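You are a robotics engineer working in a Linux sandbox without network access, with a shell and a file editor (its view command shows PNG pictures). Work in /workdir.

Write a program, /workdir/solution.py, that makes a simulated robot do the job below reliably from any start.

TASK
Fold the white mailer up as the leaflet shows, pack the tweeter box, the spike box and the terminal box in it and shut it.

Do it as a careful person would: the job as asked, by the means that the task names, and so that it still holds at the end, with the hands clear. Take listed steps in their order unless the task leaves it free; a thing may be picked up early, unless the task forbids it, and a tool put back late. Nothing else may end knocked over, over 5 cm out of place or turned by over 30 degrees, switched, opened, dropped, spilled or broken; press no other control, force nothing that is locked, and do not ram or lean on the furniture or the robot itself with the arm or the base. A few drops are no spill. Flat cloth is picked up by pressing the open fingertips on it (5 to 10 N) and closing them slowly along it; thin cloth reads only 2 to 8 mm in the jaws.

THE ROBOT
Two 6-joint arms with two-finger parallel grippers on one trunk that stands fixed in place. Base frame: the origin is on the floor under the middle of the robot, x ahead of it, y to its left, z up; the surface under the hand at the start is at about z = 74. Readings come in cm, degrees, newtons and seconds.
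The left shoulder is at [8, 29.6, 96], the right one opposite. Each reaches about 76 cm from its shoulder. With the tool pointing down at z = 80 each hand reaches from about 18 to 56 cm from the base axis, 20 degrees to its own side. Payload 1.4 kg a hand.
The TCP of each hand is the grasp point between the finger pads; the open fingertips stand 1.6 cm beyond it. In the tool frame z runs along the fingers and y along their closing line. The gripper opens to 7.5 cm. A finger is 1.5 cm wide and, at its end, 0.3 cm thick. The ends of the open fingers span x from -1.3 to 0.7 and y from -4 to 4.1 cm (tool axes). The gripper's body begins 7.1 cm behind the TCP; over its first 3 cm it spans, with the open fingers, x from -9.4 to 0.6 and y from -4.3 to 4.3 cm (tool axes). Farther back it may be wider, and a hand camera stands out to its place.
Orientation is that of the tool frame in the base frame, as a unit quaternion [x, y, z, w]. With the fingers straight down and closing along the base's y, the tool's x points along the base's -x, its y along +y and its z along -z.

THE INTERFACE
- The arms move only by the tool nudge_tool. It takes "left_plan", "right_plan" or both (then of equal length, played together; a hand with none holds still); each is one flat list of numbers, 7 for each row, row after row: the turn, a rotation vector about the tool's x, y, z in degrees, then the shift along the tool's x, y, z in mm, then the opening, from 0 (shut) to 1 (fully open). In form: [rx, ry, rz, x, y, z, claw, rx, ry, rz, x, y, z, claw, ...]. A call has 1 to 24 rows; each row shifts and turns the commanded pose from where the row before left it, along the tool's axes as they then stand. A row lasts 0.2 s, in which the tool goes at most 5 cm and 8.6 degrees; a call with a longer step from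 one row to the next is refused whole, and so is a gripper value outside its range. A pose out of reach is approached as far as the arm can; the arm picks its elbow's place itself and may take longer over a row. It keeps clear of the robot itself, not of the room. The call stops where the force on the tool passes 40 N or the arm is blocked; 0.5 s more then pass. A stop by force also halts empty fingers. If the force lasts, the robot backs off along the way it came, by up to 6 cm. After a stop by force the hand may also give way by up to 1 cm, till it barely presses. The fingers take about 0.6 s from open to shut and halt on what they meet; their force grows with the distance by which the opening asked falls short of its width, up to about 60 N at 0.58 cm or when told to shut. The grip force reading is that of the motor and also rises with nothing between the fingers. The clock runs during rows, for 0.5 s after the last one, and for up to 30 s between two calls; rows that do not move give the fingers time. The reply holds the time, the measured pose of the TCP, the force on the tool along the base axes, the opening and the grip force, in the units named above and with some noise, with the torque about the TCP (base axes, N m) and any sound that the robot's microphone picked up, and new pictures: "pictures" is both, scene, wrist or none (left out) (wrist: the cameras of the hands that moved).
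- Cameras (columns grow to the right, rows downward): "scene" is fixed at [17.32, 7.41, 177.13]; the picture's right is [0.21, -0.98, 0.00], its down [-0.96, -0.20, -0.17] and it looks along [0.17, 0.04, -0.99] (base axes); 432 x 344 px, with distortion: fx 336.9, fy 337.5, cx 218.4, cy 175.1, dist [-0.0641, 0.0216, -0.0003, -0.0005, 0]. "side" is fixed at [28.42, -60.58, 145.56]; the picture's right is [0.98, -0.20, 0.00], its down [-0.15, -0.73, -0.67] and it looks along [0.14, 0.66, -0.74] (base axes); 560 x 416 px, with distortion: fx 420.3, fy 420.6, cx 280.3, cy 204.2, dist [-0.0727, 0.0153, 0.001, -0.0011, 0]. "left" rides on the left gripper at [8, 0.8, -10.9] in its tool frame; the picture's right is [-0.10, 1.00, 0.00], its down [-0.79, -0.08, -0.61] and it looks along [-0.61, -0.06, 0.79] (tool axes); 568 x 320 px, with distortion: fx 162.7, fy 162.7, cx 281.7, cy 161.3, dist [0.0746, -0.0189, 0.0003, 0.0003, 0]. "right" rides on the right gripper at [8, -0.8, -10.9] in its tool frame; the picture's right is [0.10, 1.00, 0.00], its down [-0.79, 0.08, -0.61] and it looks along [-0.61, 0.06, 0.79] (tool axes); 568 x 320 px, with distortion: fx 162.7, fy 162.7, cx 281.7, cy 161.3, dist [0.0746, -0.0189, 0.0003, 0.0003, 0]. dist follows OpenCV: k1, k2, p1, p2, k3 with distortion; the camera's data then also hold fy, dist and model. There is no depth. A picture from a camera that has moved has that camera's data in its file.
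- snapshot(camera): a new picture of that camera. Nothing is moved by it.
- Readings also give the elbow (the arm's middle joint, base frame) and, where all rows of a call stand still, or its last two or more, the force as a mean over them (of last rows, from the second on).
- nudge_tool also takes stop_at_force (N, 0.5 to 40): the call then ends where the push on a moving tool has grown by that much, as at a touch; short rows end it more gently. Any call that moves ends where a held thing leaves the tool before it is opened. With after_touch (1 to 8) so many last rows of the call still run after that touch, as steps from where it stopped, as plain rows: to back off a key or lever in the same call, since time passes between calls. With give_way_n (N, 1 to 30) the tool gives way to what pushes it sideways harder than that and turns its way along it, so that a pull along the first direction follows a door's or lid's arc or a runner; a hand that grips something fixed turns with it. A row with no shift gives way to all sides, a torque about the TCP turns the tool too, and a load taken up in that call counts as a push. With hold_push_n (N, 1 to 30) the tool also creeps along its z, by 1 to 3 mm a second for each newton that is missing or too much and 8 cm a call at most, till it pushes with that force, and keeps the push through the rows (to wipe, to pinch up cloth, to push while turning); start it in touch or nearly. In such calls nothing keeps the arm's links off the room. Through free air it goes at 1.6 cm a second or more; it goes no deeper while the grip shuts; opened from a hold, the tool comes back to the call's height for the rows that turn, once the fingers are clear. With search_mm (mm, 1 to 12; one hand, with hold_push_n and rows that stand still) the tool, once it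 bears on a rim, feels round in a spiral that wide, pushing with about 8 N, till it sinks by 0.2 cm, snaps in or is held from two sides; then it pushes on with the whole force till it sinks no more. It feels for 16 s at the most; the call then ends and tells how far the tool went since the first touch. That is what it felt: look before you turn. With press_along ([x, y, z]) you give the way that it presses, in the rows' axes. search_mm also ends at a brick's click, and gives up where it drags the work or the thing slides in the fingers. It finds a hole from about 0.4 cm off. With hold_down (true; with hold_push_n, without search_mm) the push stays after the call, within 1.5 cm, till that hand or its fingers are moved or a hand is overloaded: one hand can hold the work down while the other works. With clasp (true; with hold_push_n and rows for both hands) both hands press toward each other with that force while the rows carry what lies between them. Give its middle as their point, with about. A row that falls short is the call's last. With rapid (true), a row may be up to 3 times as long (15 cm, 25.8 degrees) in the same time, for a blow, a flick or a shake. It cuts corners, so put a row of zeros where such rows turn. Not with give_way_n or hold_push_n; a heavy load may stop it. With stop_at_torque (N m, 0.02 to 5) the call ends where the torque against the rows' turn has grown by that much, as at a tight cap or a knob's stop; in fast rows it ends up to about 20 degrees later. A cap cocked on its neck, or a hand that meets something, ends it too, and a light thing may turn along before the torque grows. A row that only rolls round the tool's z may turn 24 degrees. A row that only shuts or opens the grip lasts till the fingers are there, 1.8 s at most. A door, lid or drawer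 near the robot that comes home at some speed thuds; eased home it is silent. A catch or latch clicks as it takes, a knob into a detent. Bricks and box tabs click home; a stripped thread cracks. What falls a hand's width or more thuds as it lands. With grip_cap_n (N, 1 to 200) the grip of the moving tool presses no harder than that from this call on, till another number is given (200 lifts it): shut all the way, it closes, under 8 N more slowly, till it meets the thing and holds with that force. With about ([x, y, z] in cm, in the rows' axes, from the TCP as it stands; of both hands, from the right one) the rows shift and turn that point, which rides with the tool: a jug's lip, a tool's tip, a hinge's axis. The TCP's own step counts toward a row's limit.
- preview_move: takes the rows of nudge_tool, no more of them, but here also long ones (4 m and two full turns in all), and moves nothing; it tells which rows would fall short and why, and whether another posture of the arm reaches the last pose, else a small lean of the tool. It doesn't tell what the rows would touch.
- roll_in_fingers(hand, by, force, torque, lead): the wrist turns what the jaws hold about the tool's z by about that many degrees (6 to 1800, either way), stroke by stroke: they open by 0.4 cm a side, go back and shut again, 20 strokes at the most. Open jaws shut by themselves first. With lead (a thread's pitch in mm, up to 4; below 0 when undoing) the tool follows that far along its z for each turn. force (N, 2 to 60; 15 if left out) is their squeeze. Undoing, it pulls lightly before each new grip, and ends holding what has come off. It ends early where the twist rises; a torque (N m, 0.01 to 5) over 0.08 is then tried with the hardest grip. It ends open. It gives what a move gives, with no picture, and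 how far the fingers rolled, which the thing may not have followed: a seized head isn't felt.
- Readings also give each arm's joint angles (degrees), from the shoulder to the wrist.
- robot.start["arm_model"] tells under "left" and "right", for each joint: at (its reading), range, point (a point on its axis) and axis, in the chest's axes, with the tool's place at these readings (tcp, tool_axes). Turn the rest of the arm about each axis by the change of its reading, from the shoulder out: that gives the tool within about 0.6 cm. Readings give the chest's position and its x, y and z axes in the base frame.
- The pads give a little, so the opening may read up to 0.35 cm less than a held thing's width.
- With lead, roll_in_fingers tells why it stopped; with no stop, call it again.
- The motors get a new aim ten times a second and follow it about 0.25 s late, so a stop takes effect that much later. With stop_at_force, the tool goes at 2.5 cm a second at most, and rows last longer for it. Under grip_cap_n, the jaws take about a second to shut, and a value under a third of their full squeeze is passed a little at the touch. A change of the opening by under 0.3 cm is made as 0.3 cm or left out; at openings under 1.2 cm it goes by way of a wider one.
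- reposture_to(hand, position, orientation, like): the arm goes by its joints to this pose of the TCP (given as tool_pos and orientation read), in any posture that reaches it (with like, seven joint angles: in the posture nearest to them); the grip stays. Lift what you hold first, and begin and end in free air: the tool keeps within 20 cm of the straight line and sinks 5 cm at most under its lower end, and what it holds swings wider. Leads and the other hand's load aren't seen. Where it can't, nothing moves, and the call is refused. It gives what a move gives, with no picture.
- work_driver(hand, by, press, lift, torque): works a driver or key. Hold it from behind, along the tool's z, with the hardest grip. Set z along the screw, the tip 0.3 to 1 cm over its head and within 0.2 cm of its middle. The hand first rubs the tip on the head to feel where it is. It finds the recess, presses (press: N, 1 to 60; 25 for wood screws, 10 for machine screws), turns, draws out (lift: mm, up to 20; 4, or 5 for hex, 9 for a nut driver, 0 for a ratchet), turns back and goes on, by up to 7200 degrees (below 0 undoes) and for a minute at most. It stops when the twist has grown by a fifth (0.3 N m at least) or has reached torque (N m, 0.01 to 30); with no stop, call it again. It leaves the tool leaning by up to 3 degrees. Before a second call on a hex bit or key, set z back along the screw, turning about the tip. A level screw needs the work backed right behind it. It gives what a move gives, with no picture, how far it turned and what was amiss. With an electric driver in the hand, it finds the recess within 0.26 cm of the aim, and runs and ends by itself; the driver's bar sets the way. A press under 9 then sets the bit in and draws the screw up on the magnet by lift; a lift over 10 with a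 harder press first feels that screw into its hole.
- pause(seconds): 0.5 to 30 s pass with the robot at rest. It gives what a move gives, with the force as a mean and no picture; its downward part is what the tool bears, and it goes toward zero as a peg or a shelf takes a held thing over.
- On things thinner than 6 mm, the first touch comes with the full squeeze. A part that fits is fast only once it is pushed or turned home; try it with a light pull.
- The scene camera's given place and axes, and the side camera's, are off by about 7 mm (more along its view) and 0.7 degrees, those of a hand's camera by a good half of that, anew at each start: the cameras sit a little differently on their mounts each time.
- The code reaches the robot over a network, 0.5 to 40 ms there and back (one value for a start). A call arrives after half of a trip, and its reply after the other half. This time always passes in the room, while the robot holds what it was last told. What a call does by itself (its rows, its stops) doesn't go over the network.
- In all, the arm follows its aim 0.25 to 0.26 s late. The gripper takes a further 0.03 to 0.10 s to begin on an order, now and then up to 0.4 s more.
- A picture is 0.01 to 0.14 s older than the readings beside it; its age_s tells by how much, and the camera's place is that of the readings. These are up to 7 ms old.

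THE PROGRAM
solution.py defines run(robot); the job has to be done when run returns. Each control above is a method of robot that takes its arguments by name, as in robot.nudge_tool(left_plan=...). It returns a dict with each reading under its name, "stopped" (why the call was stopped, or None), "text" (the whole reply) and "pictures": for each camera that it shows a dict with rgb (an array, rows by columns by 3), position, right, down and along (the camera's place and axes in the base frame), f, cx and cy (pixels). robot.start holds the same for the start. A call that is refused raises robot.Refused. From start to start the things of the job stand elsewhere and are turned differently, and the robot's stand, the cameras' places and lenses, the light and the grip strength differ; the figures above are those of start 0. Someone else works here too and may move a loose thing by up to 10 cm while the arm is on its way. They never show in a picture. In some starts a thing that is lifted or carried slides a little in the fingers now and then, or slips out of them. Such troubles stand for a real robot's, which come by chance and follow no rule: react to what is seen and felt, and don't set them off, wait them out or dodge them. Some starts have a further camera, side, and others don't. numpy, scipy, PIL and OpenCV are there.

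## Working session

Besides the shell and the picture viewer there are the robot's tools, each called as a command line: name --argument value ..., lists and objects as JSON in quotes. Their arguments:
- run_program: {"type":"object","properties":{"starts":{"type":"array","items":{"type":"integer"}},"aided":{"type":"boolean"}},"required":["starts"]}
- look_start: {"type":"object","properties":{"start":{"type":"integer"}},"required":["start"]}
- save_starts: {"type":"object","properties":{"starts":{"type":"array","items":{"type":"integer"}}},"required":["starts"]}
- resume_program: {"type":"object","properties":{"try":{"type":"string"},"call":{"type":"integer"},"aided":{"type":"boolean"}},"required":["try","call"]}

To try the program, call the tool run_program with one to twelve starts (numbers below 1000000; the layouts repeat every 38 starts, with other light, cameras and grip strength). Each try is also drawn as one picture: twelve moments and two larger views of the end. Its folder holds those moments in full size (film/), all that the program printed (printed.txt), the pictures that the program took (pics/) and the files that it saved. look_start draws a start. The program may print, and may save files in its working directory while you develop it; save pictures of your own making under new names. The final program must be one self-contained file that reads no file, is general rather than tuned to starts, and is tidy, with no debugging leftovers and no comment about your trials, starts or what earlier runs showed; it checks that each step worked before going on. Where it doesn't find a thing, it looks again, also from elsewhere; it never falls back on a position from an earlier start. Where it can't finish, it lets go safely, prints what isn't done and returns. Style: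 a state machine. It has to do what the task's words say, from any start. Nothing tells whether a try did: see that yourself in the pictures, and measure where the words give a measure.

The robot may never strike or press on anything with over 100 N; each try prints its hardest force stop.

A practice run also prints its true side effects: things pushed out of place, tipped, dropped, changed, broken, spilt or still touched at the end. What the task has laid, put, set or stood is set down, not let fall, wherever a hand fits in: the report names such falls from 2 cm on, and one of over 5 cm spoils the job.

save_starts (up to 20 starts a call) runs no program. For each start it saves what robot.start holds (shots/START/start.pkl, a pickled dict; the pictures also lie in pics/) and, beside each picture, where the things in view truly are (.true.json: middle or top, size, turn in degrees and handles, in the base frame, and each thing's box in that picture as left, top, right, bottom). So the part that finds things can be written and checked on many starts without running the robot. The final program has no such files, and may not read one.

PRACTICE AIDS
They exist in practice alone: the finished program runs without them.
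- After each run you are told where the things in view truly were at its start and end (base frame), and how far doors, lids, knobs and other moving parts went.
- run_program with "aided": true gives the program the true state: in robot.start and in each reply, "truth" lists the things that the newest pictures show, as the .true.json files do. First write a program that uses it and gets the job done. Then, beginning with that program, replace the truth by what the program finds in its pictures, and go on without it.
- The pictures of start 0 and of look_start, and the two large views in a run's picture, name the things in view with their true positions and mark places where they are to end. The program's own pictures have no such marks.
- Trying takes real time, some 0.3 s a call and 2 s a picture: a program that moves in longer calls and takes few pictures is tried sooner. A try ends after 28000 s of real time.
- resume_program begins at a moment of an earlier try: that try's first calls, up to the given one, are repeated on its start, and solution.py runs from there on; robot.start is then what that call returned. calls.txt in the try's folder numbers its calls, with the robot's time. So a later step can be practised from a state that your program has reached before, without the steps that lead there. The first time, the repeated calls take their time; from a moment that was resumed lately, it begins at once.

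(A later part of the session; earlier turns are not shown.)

View /workdir/tmp/a.png

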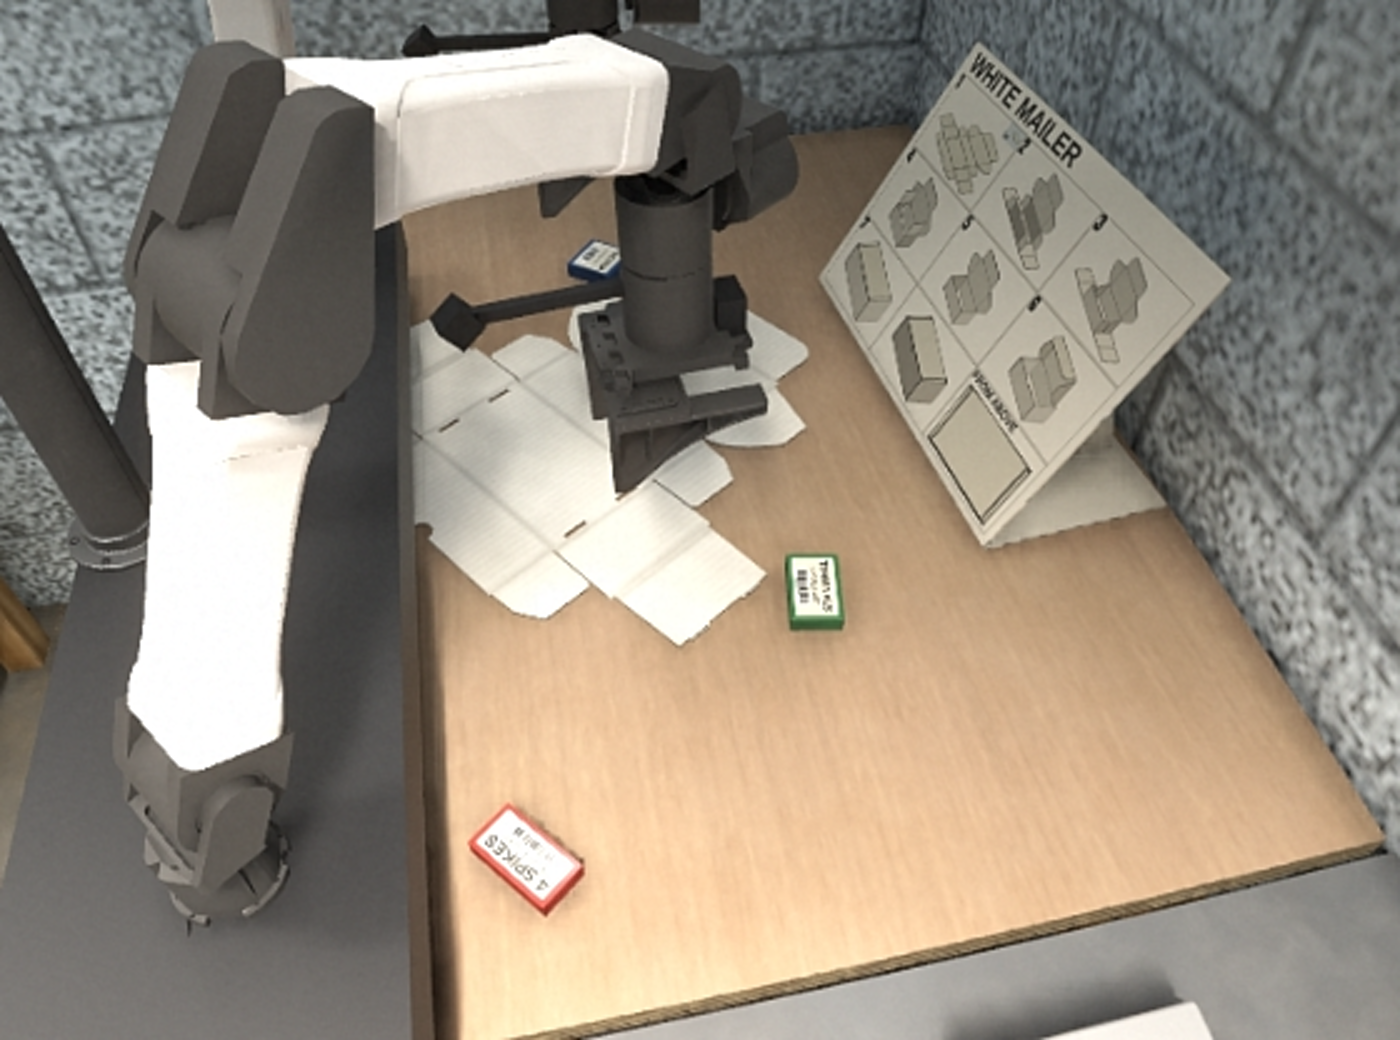

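View /workdir/tmp/b.png

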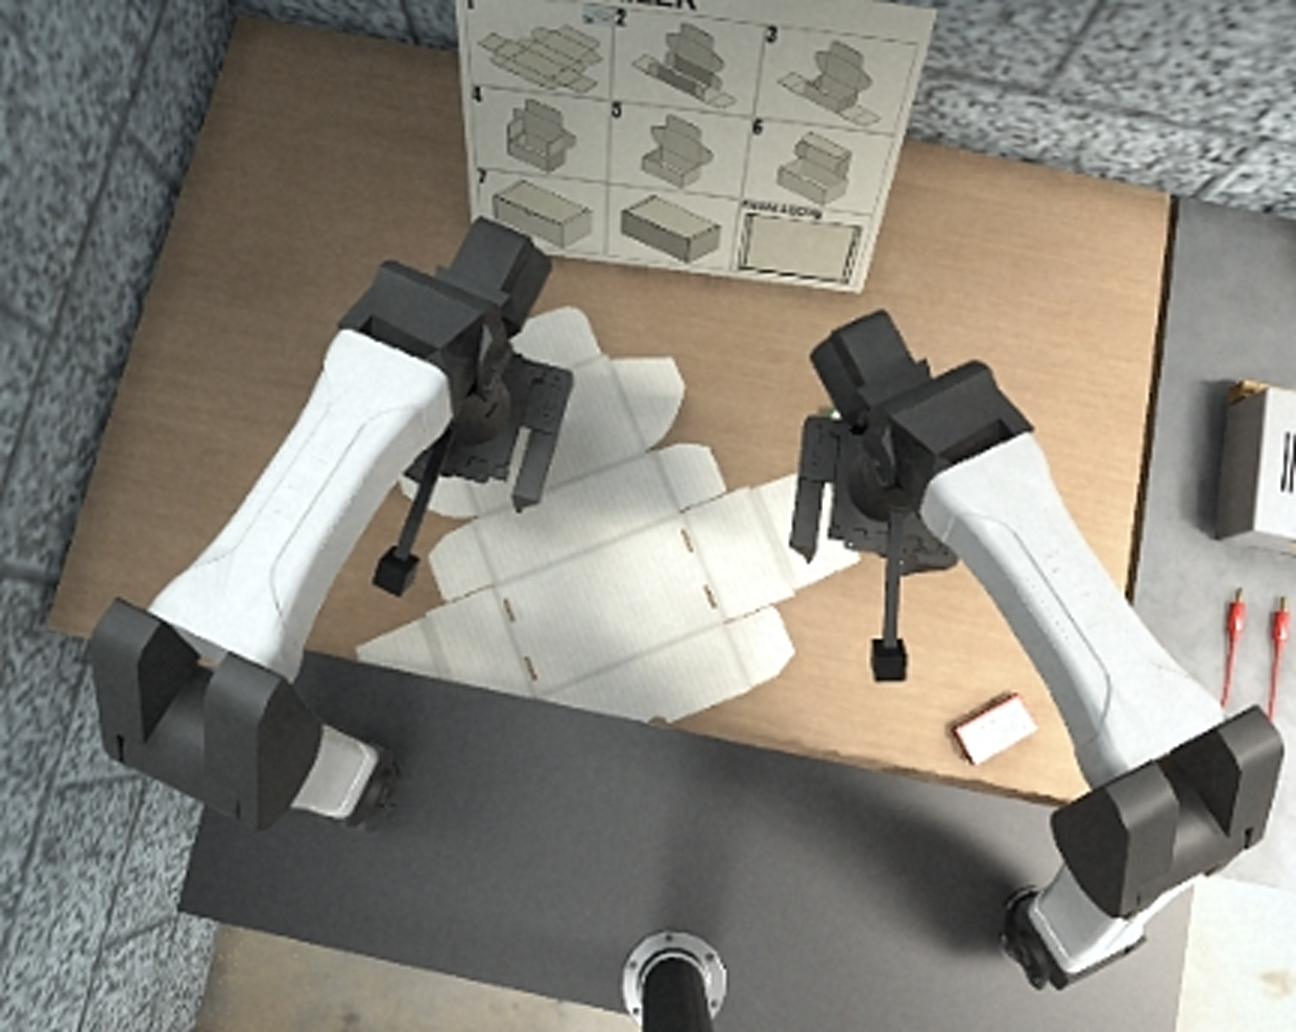

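```bash
cd /workdir; python3 -c "
import cv2,numpy as np,pickle,json,os
for k in range(0,38,12):
    ims=[cv2.imread(f'shots/{i}/pics/000_scene.png') if i<38 else np.zeros((344,432,3),np.uint8) for i in range(k,k+12)]
    for j,im in enumerate(ims): cv2.putText(im,str(k+j),(5,25),0,0.8,(0,255,255),2)
    ims=[cv2.resize(im,(432,344)) for im in ims]
    cv2.imwrite(f'tmp/m{k}.png',np.vstack([np.hstack(ims[r*4:r*4+4]) for r in range(3)]))
for i in range(38):
    T={}
    for c in ['scene','side','left','right']:
        p=f'shots/{i}/pics/000_{c}.true.json'
        if os.path.exists(p):
            for t in json.load(open(p))['things']: T[t['name']]=t
    s=pickle.load(open(f'shots/{i}/start.pkl','rb'))
    print(i,list(s['pictures']),s['pictures']['scene']['rgb'].shape,s['pictures']['scene']['position'])
    for n in T:
        if not n.startswith('white mailer ') or 'inside' in n: print('   ',n,T[n].get('centre',T[n].get('top')),T[n].get('size'),T[n].get('yaw'))
"
```

```text
0 ['scene', 'right', 'left', 'side'] (344, 432, 3) [ 17.32   7.41 177.13]
    white mailer [26.9, 12.8, 74.1] [20.6, 11.8, 0.3] -57.0
    tweeter box [37.5, 42.6, 74.9] [5.6, 5.6, 1.8] -129.0
    white mailer inside [27.3, 13.0, 74.3] [16.2, 9.1] -57.0
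    spike box [22.4, -27.4, 74.8] [7.5, 4.0, 1.6] 129.0
    terminal box [48.7, -8.6, 74.8] [7.0, 4.5, 1.6] -101.0
1 ['scene', 'right', 'left', 'side'] (344, 432, 3) [  8.76 -22.12 216.28]
    white mailer [36.3, -1.8, 74.1] [20.6, 11.8, 0.3] -86.0
    tweeter box [46.8, 42.8, 74.9] [5.6, 5.6, 1.8] 3.0
    white mailer inside [36.7, -1.8, 74.3] [16.2, 9.1] -86.0
    spike box [57.8, -23.3, 74.8] [7.5, 4.0, 1.6] -118.0
    terminal box [32.7, -35.9, 74.8] [7.0, 4.5, 1.6] 98.0
    red lead [41.4, -63.0, 74.3] None None
2 ['scene', 'right', 'left', 'side'] (344, 432, 3) [ 14.06 -13.43 179.24]
    white mailer [30.2, -2.2, 74.1] [20.6, 11.8, 0.3] -64.0
    tweeter box [20.4, 24.8, 74.9] [5.6, 5.6, 1.8] 29.0
    white mailer inside [30.5, -2.1, 74.3] [16.2, 9.1] -64.0
    spike box [49.0, -33.0, 74.8] [7.5, 4.0, 1.6] 45.0
    terminal box [29.0, -31.1, 74.8] [7.0, 4.5, 1.6] -102.0
3 ['scene', 'right', 'left', 'side'] (344, 432, 3) [ 28.11 -24.13 176.69]
    white mailer [39.0, 14.9, 74.1] [20.6, 11.8, 0.3] -106.0
    tweeter box [27.6, 41.9, 74.9] [5.6, 5.6, 1.8] 126.0
    white mailer inside [39.3, 14.8, 74.3] [16.2, 9.1] -106.0
    spike box [36.6, -21.0, 74.8] [7.5, 4.0, 1.6] 128.0
    terminal box [54.6, -13.6, 74.8] [7.0, 4.5, 1.6] 136.0
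4 ['scene', 'right', 'left', 'side'] (344, 432, 3) [  3.55   0.59 178.25]
    white mailer [30.3, 17.3, 74.1] [20.6, 11.8, 0.3] -65.0
    tweeter box [23.2, 47.1, 74.9] [5.6, 5.6, 1.8] 83.0
    white mailer inside [30.7, 17.5, 74.3] [16.2, 9.1] -65.0
    spike box [35.1, -18.5, 74.8] [7.5, 4.0, 1.6] -5.0
    terminal box [23.1, -18.0, 74.8] [7.0, 4.5, 1.6] 125.0
5 ['scene', 'right', 'left', 'side'] (344, 432, 3) [ 24.4  -17.27 172.57]
    white mailer [39.4, 8.3, 74.1] [20.6, 11.8, 0.3] -120.0
    tweeter box [52.7, 38.5, 74.9] [5.6, 5.6, 1.8] 130.0
    white mailer inside [39.8, 8.1, 74.3] [16.2, 9.1] -120.0
    spike box [28.3, -18.0, 74.8] [7.5, 4.0, 1.6] -36.0
    terminal box [48.0, -29.3, 74.8] [7.0, 4.5, 1.6] -24.0
6 ['scene', 'right', 'left', 'side'] (344, 432, 3) [ 13.71 -33.38 207.07]
    white mailer [47.6, 3.4, 74.1] [20.6, 11.8, 0.3] -144.0
    tweeter box [55.4, 42.3, 74.9] [5.6, 5.6, 1.8] -30.0
    white mailer inside [47.8, 3.1, 74.3] [16.2, 9.1] -144.0
    spike box [27.2, -27.5, 74.8] [7.5, 4.0, 1.6] 19.0
    terminal box [49.4, -36.3, 74.8] [7.0, 4.5, 1.6] -52.0
7 ['scene', 'right', 'left', 'side'] (344, 432, 3) [ 20.93 -13.12 180.88]
    white mailer [30.6, 6.2, 74.1] [20.6, 11.8, 0.3] -103.0
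    tweeter box [30.4, 35.2, 74.9] [5.6, 5.6, 1.8] -170.0
    white mailer inside [31.0, 6.1, 74.3] [16.2, 9.1] -103.0
    spike box [29.9, -34.7, 74.8] [7.5, 4.0, 1.6] 53.0
    terminal box [44.1, -20.0, 74.8] [7.0, 4.5, 1.6] 127.0
8 ['scene', 'right', 'left', 'side'] (344, 432, 3) [ 19.03 -22.63 168.49]
    white mailer [30.8, 13.3, 74.1] [20.6, 11.8, 0.3] -109.0
    tweeter box [46.8, 32.4, 74.9] [5.6, 5.6, 1.8] 55.0
    white mailer inside [31.2, 13.2, 74.3] [16.2, 9.1] -109.0
    spike box [29.8, -27.5, 74.8] [7.5, 4.0, 1.6] 5.0
    terminal box [40.5, -11.4, 74.8] [7.0, 4.5, 1.6] -29.0
9 ['scene', 'right', 'left', 'side'] (344, 432, 3) [ 11.35 -10.21 171.67]
    white mailer [36.0, 2.6, 74.1] [20.6, 11.8, 0.3] -39.0
    tweeter box [31.4, 28.7, 74.9] [5.6, 5.6, 1.8] -1.0
    white mailer inside [36.2, 2.9, 74.3] [16.2, 9.1] -39.0
    spike box [21.2, -17.1, 74.8] [7.5, 4.0, 1.6] -139.0
    terminal box [35.6, -22.0, 74.8] [7.0, 4.5, 1.6] -149.0
10 ['scene', 'right', 'left', 'side'] (344, 432, 3) [ 10.62  -6.68 177.55]
    white mailer [31.0, 12.4, 74.1] [20.6, 11.8, 0.3] -53.0
    tweeter box [31.0, 41.2, 74.9] [5.6, 5.6, 1.8] -165.0
    white mailer inside [31.3, 12.7, 74.3] [16.2, 9.1] -53.0
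    spike box [45.6, -28.8, 74.8] [7.5, 4.0, 1.6] -173.0
    terminal box [29.7, -15.5, 74.8] [7.0, 4.5, 1.6] 153.0
11 ['scene', 'right', 'left', 'side'] (344, 432, 3) [ 14.63 -13.87 174.97]
    white mailer [27.8, 11.0, 74.1] [20.6, 11.8, 0.3] -55.0
    tweeter box [40.3, 40.3, 74.9] [5.6, 5.6, 1.8] 118.0
    white mailer inside [28.1, 11.2, 74.3] [16.2, 9.1] -55.0
    spike box [31.3, -30.4, 74.8] [7.5, 4.0, 1.6] 115.0
    terminal box [52.8, -20.7, 74.8] [7.0, 4.5, 1.6] -131.0
12 ['scene', 'right', 'left', 'side'] (344, 432, 3) [ 34.29  -2.6  187.44]
    white mailer [43.9, -9.1, 74.1] [20.6, 11.8, 0.3] -97.0
    tweeter box [39.5, 30.1, 74.9] [5.6, 5.6, 1.8] -109.0
    white mailer inside [44.3, -9.2, 74.3] [16.2, 9.1] -97.0
    spike box [53.8, -43.9, 74.8] [7.5, 4.0, 1.6] 16.0
    terminal box [41.1, -47.1, 74.8] [7.0, 4.5, 1.6] -104.0
    red lead [41.4, -68.0, 74.3] None None
13 ['scene', 'right', 'left', 'side'] (344, 432, 3) [-13.32 -18.94 211.48]
    white mailer [37.0, -13.2, 74.1] [20.6, 11.8, 0.3] -25.0
    tweeter box [26.1, 19.5, 74.9] [5.6, 5.6, 1.8] 8.0
    white mailer inside [37.2, -12.9, 74.3] [16.2, 9.1] -25.0
    spike box [39.3, -39.2, 74.8] [7.5, 4.0, 1.6] 129.0
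    terminal box [53.3, -37.5, 74.8] [7.0, 4.5, 1.6] -115.0
14 ['scene', 'right', 'left', 'side'] (344, 432, 3) [ 28.83 -27.18 177.84]
    white mailer [42.2, 1.9, 74.1] [20.6, 11.8, 0.3] -70.0
    tweeter box [34.3, 32.0, 74.9] [5.6, 5.6, 1.8] -23.0
    white mailer inside [42.6, 2.0, 74.3] [16.2, 9.1] -70.0
    spike box [45.5, -31.3, 74.8] [7.5, 4.0, 1.6] 64.0
    terminal box [64.6, -27.3, 74.8] [7.0, 4.5, 1.6] 140.0
15 ['scene', 'right', 'left', 'side'] (344, 432, 3) [ 20.66   1.41 182.06]
    white mailer [33.0, 17.3, 74.1] [20.6, 11.8, 0.3] -148.0
    tweeter box [21.7, 39.7, 74.9] [5.6, 5.6, 1.8] 135.0
    white mailer inside [33.2, 16.9, 74.3] [16.2, 9.1] -148.0
    spike box [30.0, -25.3, 74.8] [7.5, 4.0, 1.6] -4.0
    terminal box [23.0, -12.7, 74.8] [7.0, 4.5, 1.6] -76.0
16 ['scene', 'right', 'left', 'side'] (344, 432, 3) [  4.93 -11.52 178.58]
    white mailer [38.9, -10.4, 74.1] [20.6, 11.8, 0.3] 19.0
    tweeter box [27.5, 28.0, 74.9] [5.6, 5.6, 1.8] -34.0
    white mailer inside [38.7, -10.0, 74.3] [16.2, 9.1] 19.0
    spike box [24.5, -36.1, 74.8] [7.5, 4.0, 1.6] 51.0
    terminal box [36.5, -34.0, 74.8] [7.0, 4.5, 1.6] 71.0
17 ['scene', 'right', 'left', 'side'] (344, 432, 3) [ 46.32 -17.31 219.36]
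    white mailer [33.2, 1.9, 74.1] [20.6, 11.8, 0.3] -78.0
    tweeter box [45.0, 38.2, 74.9] [5.6, 5.6, 1.8] 63.0
    white mailer inside [33.6, 2.0, 74.3] [16.2, 9.1] -78.0
    spike box [45.6, -16.1, 74.8] [7.5, 4.0, 1.6] -76.0
    terminal box [48.6, -28.6, 74.8] [7.0, 4.5, 1.6] -127.0
    red lead [31.4, -53.0, 74.3] None None
    red plug [43.8, -55.4, 74.7] [1.4, 1.4, 5.7] -90.0
    test amplifier [58.5, -55.5, 77.7] [16.0, 15.0, 7.5] -90.0
18 ['scene', 'right', 'left', 'side'] (344, 432, 3) [  6.82 -38.39 180.51]
    white mailer [26.4, -9.7, 74.1] [20.6, 11.8, 0.3] -88.0
    tweeter box [37.6, 36.5, 74.9] [5.6, 5.6, 1.8] 179.0
    white mailer inside [26.8, -9.7, 74.3] [16.2, 9.1] -88.0
    spike box [47.3, -27.8, 74.8] [7.5, 4.0, 1.6] 13.0
    terminal box [40.8, -35.8, 74.8] [7.0, 4.5, 1.6] 15.0
    red lead [31.4, -63.0, 74.3] None None
    red plug [43.9, -65.3, 74.7] [1.4, 1.4, 5.7] -90.0
19 ['scene', 'right', 'left', 'side'] (344, 432, 3) [ 23.62  24.54 176.44]
    white mailer [38.4, -12.6, 74.1] [20.6, 11.8, 0.3] -70.0
    tweeter box [30.1, 23.4, 74.9] [5.6, 5.6, 1.8] 128.0
    white mailer inside [38.8, -12.4, 74.3] [16.2, 9.1] -70.0
    spike box [37.0, -37.1, 74.8] [7.5, 4.0, 1.6] -83.0
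    terminal box [38.7, -48.0, 74.8] [7.0, 4.5, 1.6] -96.0
20 ['scene', 'right', 'left', 'side'] (344, 432, 3) [ 19.86 -21.76 183.56]
    white mailer [42.9, 3.5, 74.1] [20.6, 11.8, 0.3] -96.0
    tweeter box [39.2, 43.6, 74.9] [5.6, 5.6, 1.8] -133.0
    white mailer inside [43.3, 3.4, 74.3] [16.2, 9.1] -96.0
    spike box [55.1, -19.1, 74.8] [7.5, 4.0, 1.6] -92.0
    terminal box [65.3, -34.3, 74.8] [7.0, 4.5, 1.6] 180.0
    red lead [41.4, -58.0, 74.3] None None
    red plug [53.8, -55.6, 74.7] [1.4, 1.4, 5.7] -90.0
21 ['scene', 'right', 'left', 'side'] (344, 432, 3) [ -2.45  -7.91 212.88]
    white mailer [26.9, 14.0, 74.1] [20.6, 11.8, 0.3] -122.0
    tweeter box [34.4, 53.5, 74.9] [5.6, 5.6, 1.8] -172.0
    white mailer inside [27.2, 13.8, 74.3] [16.2, 9.1] -122.0
    spike box [23.9, -18.8, 74.8] [7.5, 4.0, 1.6] -10.0
    terminal box [51.9, -22.2, 74.8] [7.0, 4.5, 1.6] -167.0
22 ['scene', 'right', 'left', 'side'] (344, 432, 3) [  1.79 -24.25 214.92]
    white mailer [33.1, -0.4, 74.1] [20.6, 11.8, 0.3] -83.0
    tweeter box [29.0, 45.1, 74.9] [5.6, 5.6, 1.8] -101.0
    white mailer inside [33.5, -0.3, 74.3] [16.2, 9.1] -83.0
    spike box [29.6, -32.2, 74.8] [7.5, 4.0, 1.6] 34.0
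    terminal box [47.8, -26.8, 74.8] [7.0, 4.5, 1.6] 146.0
23 ['scene', 'right', 'left', 'side'] (344, 432, 3) [  5.71  -7.95 222.52]
    white mailer [51.0, 17.0, 74.1] [20.6, 11.8, 0.3] 42.0
    tweeter box [42.4, 53.2, 74.9] [5.6, 5.6, 1.8] 56.0
    white mailer inside [50.7, 17.3, 74.3] [16.2, 9.1] 42.0
    spike box [50.7, -18.9, 74.8] [7.5, 4.0, 1.6] 72.0
    terminal box [63.0, -5.5, 74.8] [7.0, 4.5, 1.6] -98.0
    red lead [46.4, -52.9, 74.3] None None
24 ['scene', 'right', 'left', 'side'] (344, 432, 3) [  4.08 -32.59 210.95]
    white mailer [29.2, 10.9, 74.1] [20.6, 11.8, 0.3] -94.0
    tweeter box [24.1, 39.3, 74.9] [5.6, 5.6, 1.8] -47.0
    white mailer inside [29.6, 10.9, 74.3] [16.2, 9.1] -94.0
    spike box [40.3, -29.3, 74.8] [7.5, 4.0, 1.6] -136.0
    terminal box [53.2, -22.4, 74.8] [7.0, 4.5, 1.6] 88.0
25 ['scene', 'right', 'left', 'side'] (344, 432, 3) [ 70.15  -9.63 179.75]
    white mailer [29.2, -3.5, 74.1] [20.6, 11.8, 0.3] -102.0
    tweeter box [32.2, 35.4, 74.9] [5.6, 5.6, 1.8] 160.0
    white mailer inside [29.6, -3.6, 74.3] [16.2, 9.1] -102.0
    spike box [30.0, -36.7, 74.8] [7.5, 4.0, 1.6] 110.0
    terminal box [56.9, -39.1, 74.8] [7.0, 4.5, 1.6] 147.0
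26 ['scene', 'right', 'left', 'side'] (344, 432, 3) [ 15.77 -13.09 184.92]
    white mailer [27.1, 9.8, 74.1] [20.6, 11.8, 0.3] -94.0
    tweeter box [24.7, 43.1, 74.9] [5.6, 5.6, 1.8] -5.0
    white mailer inside [27.5, 9.8, 74.3] [16.2, 9.1] -94.0
    spike box [33.2, -30.6, 74.8] [7.5, 4.0, 1.6] -93.0
    terminal box [35.9, -16.9, 74.8] [7.0, 4.5, 1.6] 94.0
27 ['scene', 'right', 'left', 'side'] (344, 432, 3) [ 71.76   5.26 170.72]
    white mailer [30.1, 6.3, 74.1] [20.6, 11.8, 0.3] -99.0
    tweeter box [41.8, 37.3, 74.9] [5.6, 5.6, 1.8] -43.0
    white mailer inside [30.5, 6.2, 74.3] [16.2, 9.1] -99.0
    spike box [31.1, -32.8, 74.8] [7.5, 4.0, 1.6] -104.0
    terminal box [39.9, -20.6, 74.8] [7.0, 4.5, 1.6] 5.0
28 ['scene', 'right', 'left', 'side'] (344, 432, 3) [ 17.26 -30.64 178.49]
    white mailer [35.5, 1.8, 74.1] [20.6, 11.8, 0.3] -90.0
    tweeter box [50.2, 34.7, 74.9] [5.6, 5.6, 1.8] 11.0
    white mailer inside [35.9, 1.8, 74.3] [16.2, 9.1] -90.0
    spike box [58.6, -23.6, 74.8] [7.5, 4.0, 1.6] 80.0
    terminal box [41.7, -29.9, 74.8] [7.0, 4.5, 1.6] 43.0
    red lead [36.4, -63.0, 74.3] None None
    red plug [48.8, -65.4, 74.7] [1.4, 1.4, 5.7] -90.0
29 ['scene', 'right', 'left', 'side'] (344, 432, 3) [ 14.29 -19.44 178.73]
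    white mailer [36.1, 11.4, 74.1] [20.6, 11.8, 0.3] -60.0
    tweeter box [51.2, 40.8, 74.9] [5.6, 5.6, 1.8] -130.0
    white mailer inside [36.4, 11.6, 74.3] [16.2, 9.1] -60.0
    spike box [41.5, -21.3, 74.8] [7.5, 4.0, 1.6] -147.0
    terminal box [29.4, -28.6, 74.8] [7.0, 4.5, 1.6] -124.0
30 ['scene', 'right', 'left', 'side'] (344, 432, 3) [ 61.63 -25.41 178.42]
    white mailer [41.0, -1.4, 74.1] [20.6, 11.8, 0.3] -81.0
    tweeter box [60.6, 22.2, 74.9] [5.6, 5.6, 1.8] -71.0
    white mailer inside [41.4, -1.4, 74.3] [16.2, 9.1] -81.0
    spike box [71.9, -34.5, 74.8] [7.5, 4.0, 1.6] -118.0
    terminal box [61.4, -31.1, 74.8] [7.0, 4.5, 1.6] -124.0
31 ['scene', 'right', 'left', 'side'] (344, 432, 3) [ 10.41 -32.29 206.18]
    white mailer [27.9, 3.9, 74.1] [20.6, 11.8, 0.3] -106.0
    tweeter box [29.0, 36.9, 74.9] [5.6, 5.6, 1.8] -47.0
    white mailer inside [28.2, 3.8, 74.3] [16.2, 9.1] -106.0
    spike box [44.8, -22.6, 74.8] [7.5, 4.0, 1.6] -129.0
    terminal box [60.3, -19.6, 74.8] [7.0, 4.5, 1.6] -107.0
32 ['scene', 'right', 'left', 'side'] (344, 432, 3) [  5.11  16.37 185.14]
    white mailer [39.4, 1.1, 74.1] [20.6, 11.8, 0.3] -132.0
    tweeter box [49.8, 31.8, 74.9] [5.6, 5.6, 1.8] -29.0
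    white mailer inside [39.7, 0.8, 74.3] [16.2, 9.1] -132.0
    spike box [38.2, -29.0, 74.8] [7.5, 4.0, 1.6] -127.0
    terminal box [24.4, -41.7, 74.8] [7.0, 4.5, 1.6] 110.0
33 ['scene', 'right', 'left', 'side'] (344, 432, 3) [ 21.69 -15.07 179.26]
    white mailer [40.4, 7.0, 74.1] [20.6, 11.8, 0.3] -111.0
    tweeter box [27.8, 41.0, 74.9] [5.6, 5.6, 1.8] -69.0
    white mailer inside [40.7, 6.9, 74.3] [16.2, 9.1] -111.0
    spike box [35.9, -23.0, 74.8] [7.5, 4.0, 1.6] -70.0
    terminal box [44.6, -21.6, 74.8] [7.0, 4.5, 1.6] -100.0
34 ['scene', 'right', 'left', 'side'] (344, 432, 3) [ 38.93 -31.15 177.83]
    white mailer [45.3, -4.0, 74.1] [20.6, 11.8, 0.3] -113.0
    tweeter box [42.3, 24.1, 74.9] [5.6, 5.6, 1.8] 70.0
    white mailer inside [45.6, -4.1, 74.3] [16.2, 9.1] -113.0
    spike box [57.1, -36.5, 74.8] [7.5, 4.0, 1.6] -53.0
    terminal box [45.7, -34.5, 74.8] [7.0, 4.5, 1.6] 25.0
35 ['scene', 'right', 'left', 'side'] (344, 432, 3) [  4.11 -19.78 214.55]
    white mailer [30.0, 2.5, 74.1] [20.6, 11.8, 0.3] -98.0
    tweeter box [36.4, 40.1, 74.9] [5.6, 5.6, 1.8] 35.0
    white mailer inside [30.4, 2.4, 74.3] [16.2, 9.1] -98.0
    spike box [21.3, -26.9, 74.8] [7.5, 4.0, 1.6] 122.0
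    terminal box [33.4, -39.1, 74.8] [7.0, 4.5, 1.6] -33.0
36 ['scene', 'right', 'left', 'side'] (344, 432, 3) [ 44.02 -19.85 218.79]
    white mailer [32.7, 0.8, 74.1] [20.6, 11.8, 0.3] -125.0
    tweeter box [40.5, 32.5, 74.9] [5.6, 5.6, 1.8] -81.0
    white mailer inside [33.0, 0.6, 74.3] [16.2, 9.1] -125.0
    spike box [24.0, -31.1, 74.8] [7.5, 4.0, 1.6] -56.0
    terminal box [59.3, -38.6, 74.8] [7.0, 4.5, 1.6] -37.0
37 ['scene', 'right', 'left', 'side'] (344, 432, 3) [ 11.33   4.37 211.67]
    white mailer [35.4, 7.8, 74.1] [20.6, 11.8, 0.3] -59.0
    tweeter box [50.4, 45.3, 74.9] [5.6, 5.6, 1.8] -126.0
    white mailer inside [35.8, 8.0, 74.3] [16.2, 9.1] -59.0
    spike box [43.3, -29.7, 74.8] [7.5, 4.0, 1.6] -66.0
    terminal box [58.5, -11.6, 74.8] [7.0, 4.5, 1.6] -157.0
```

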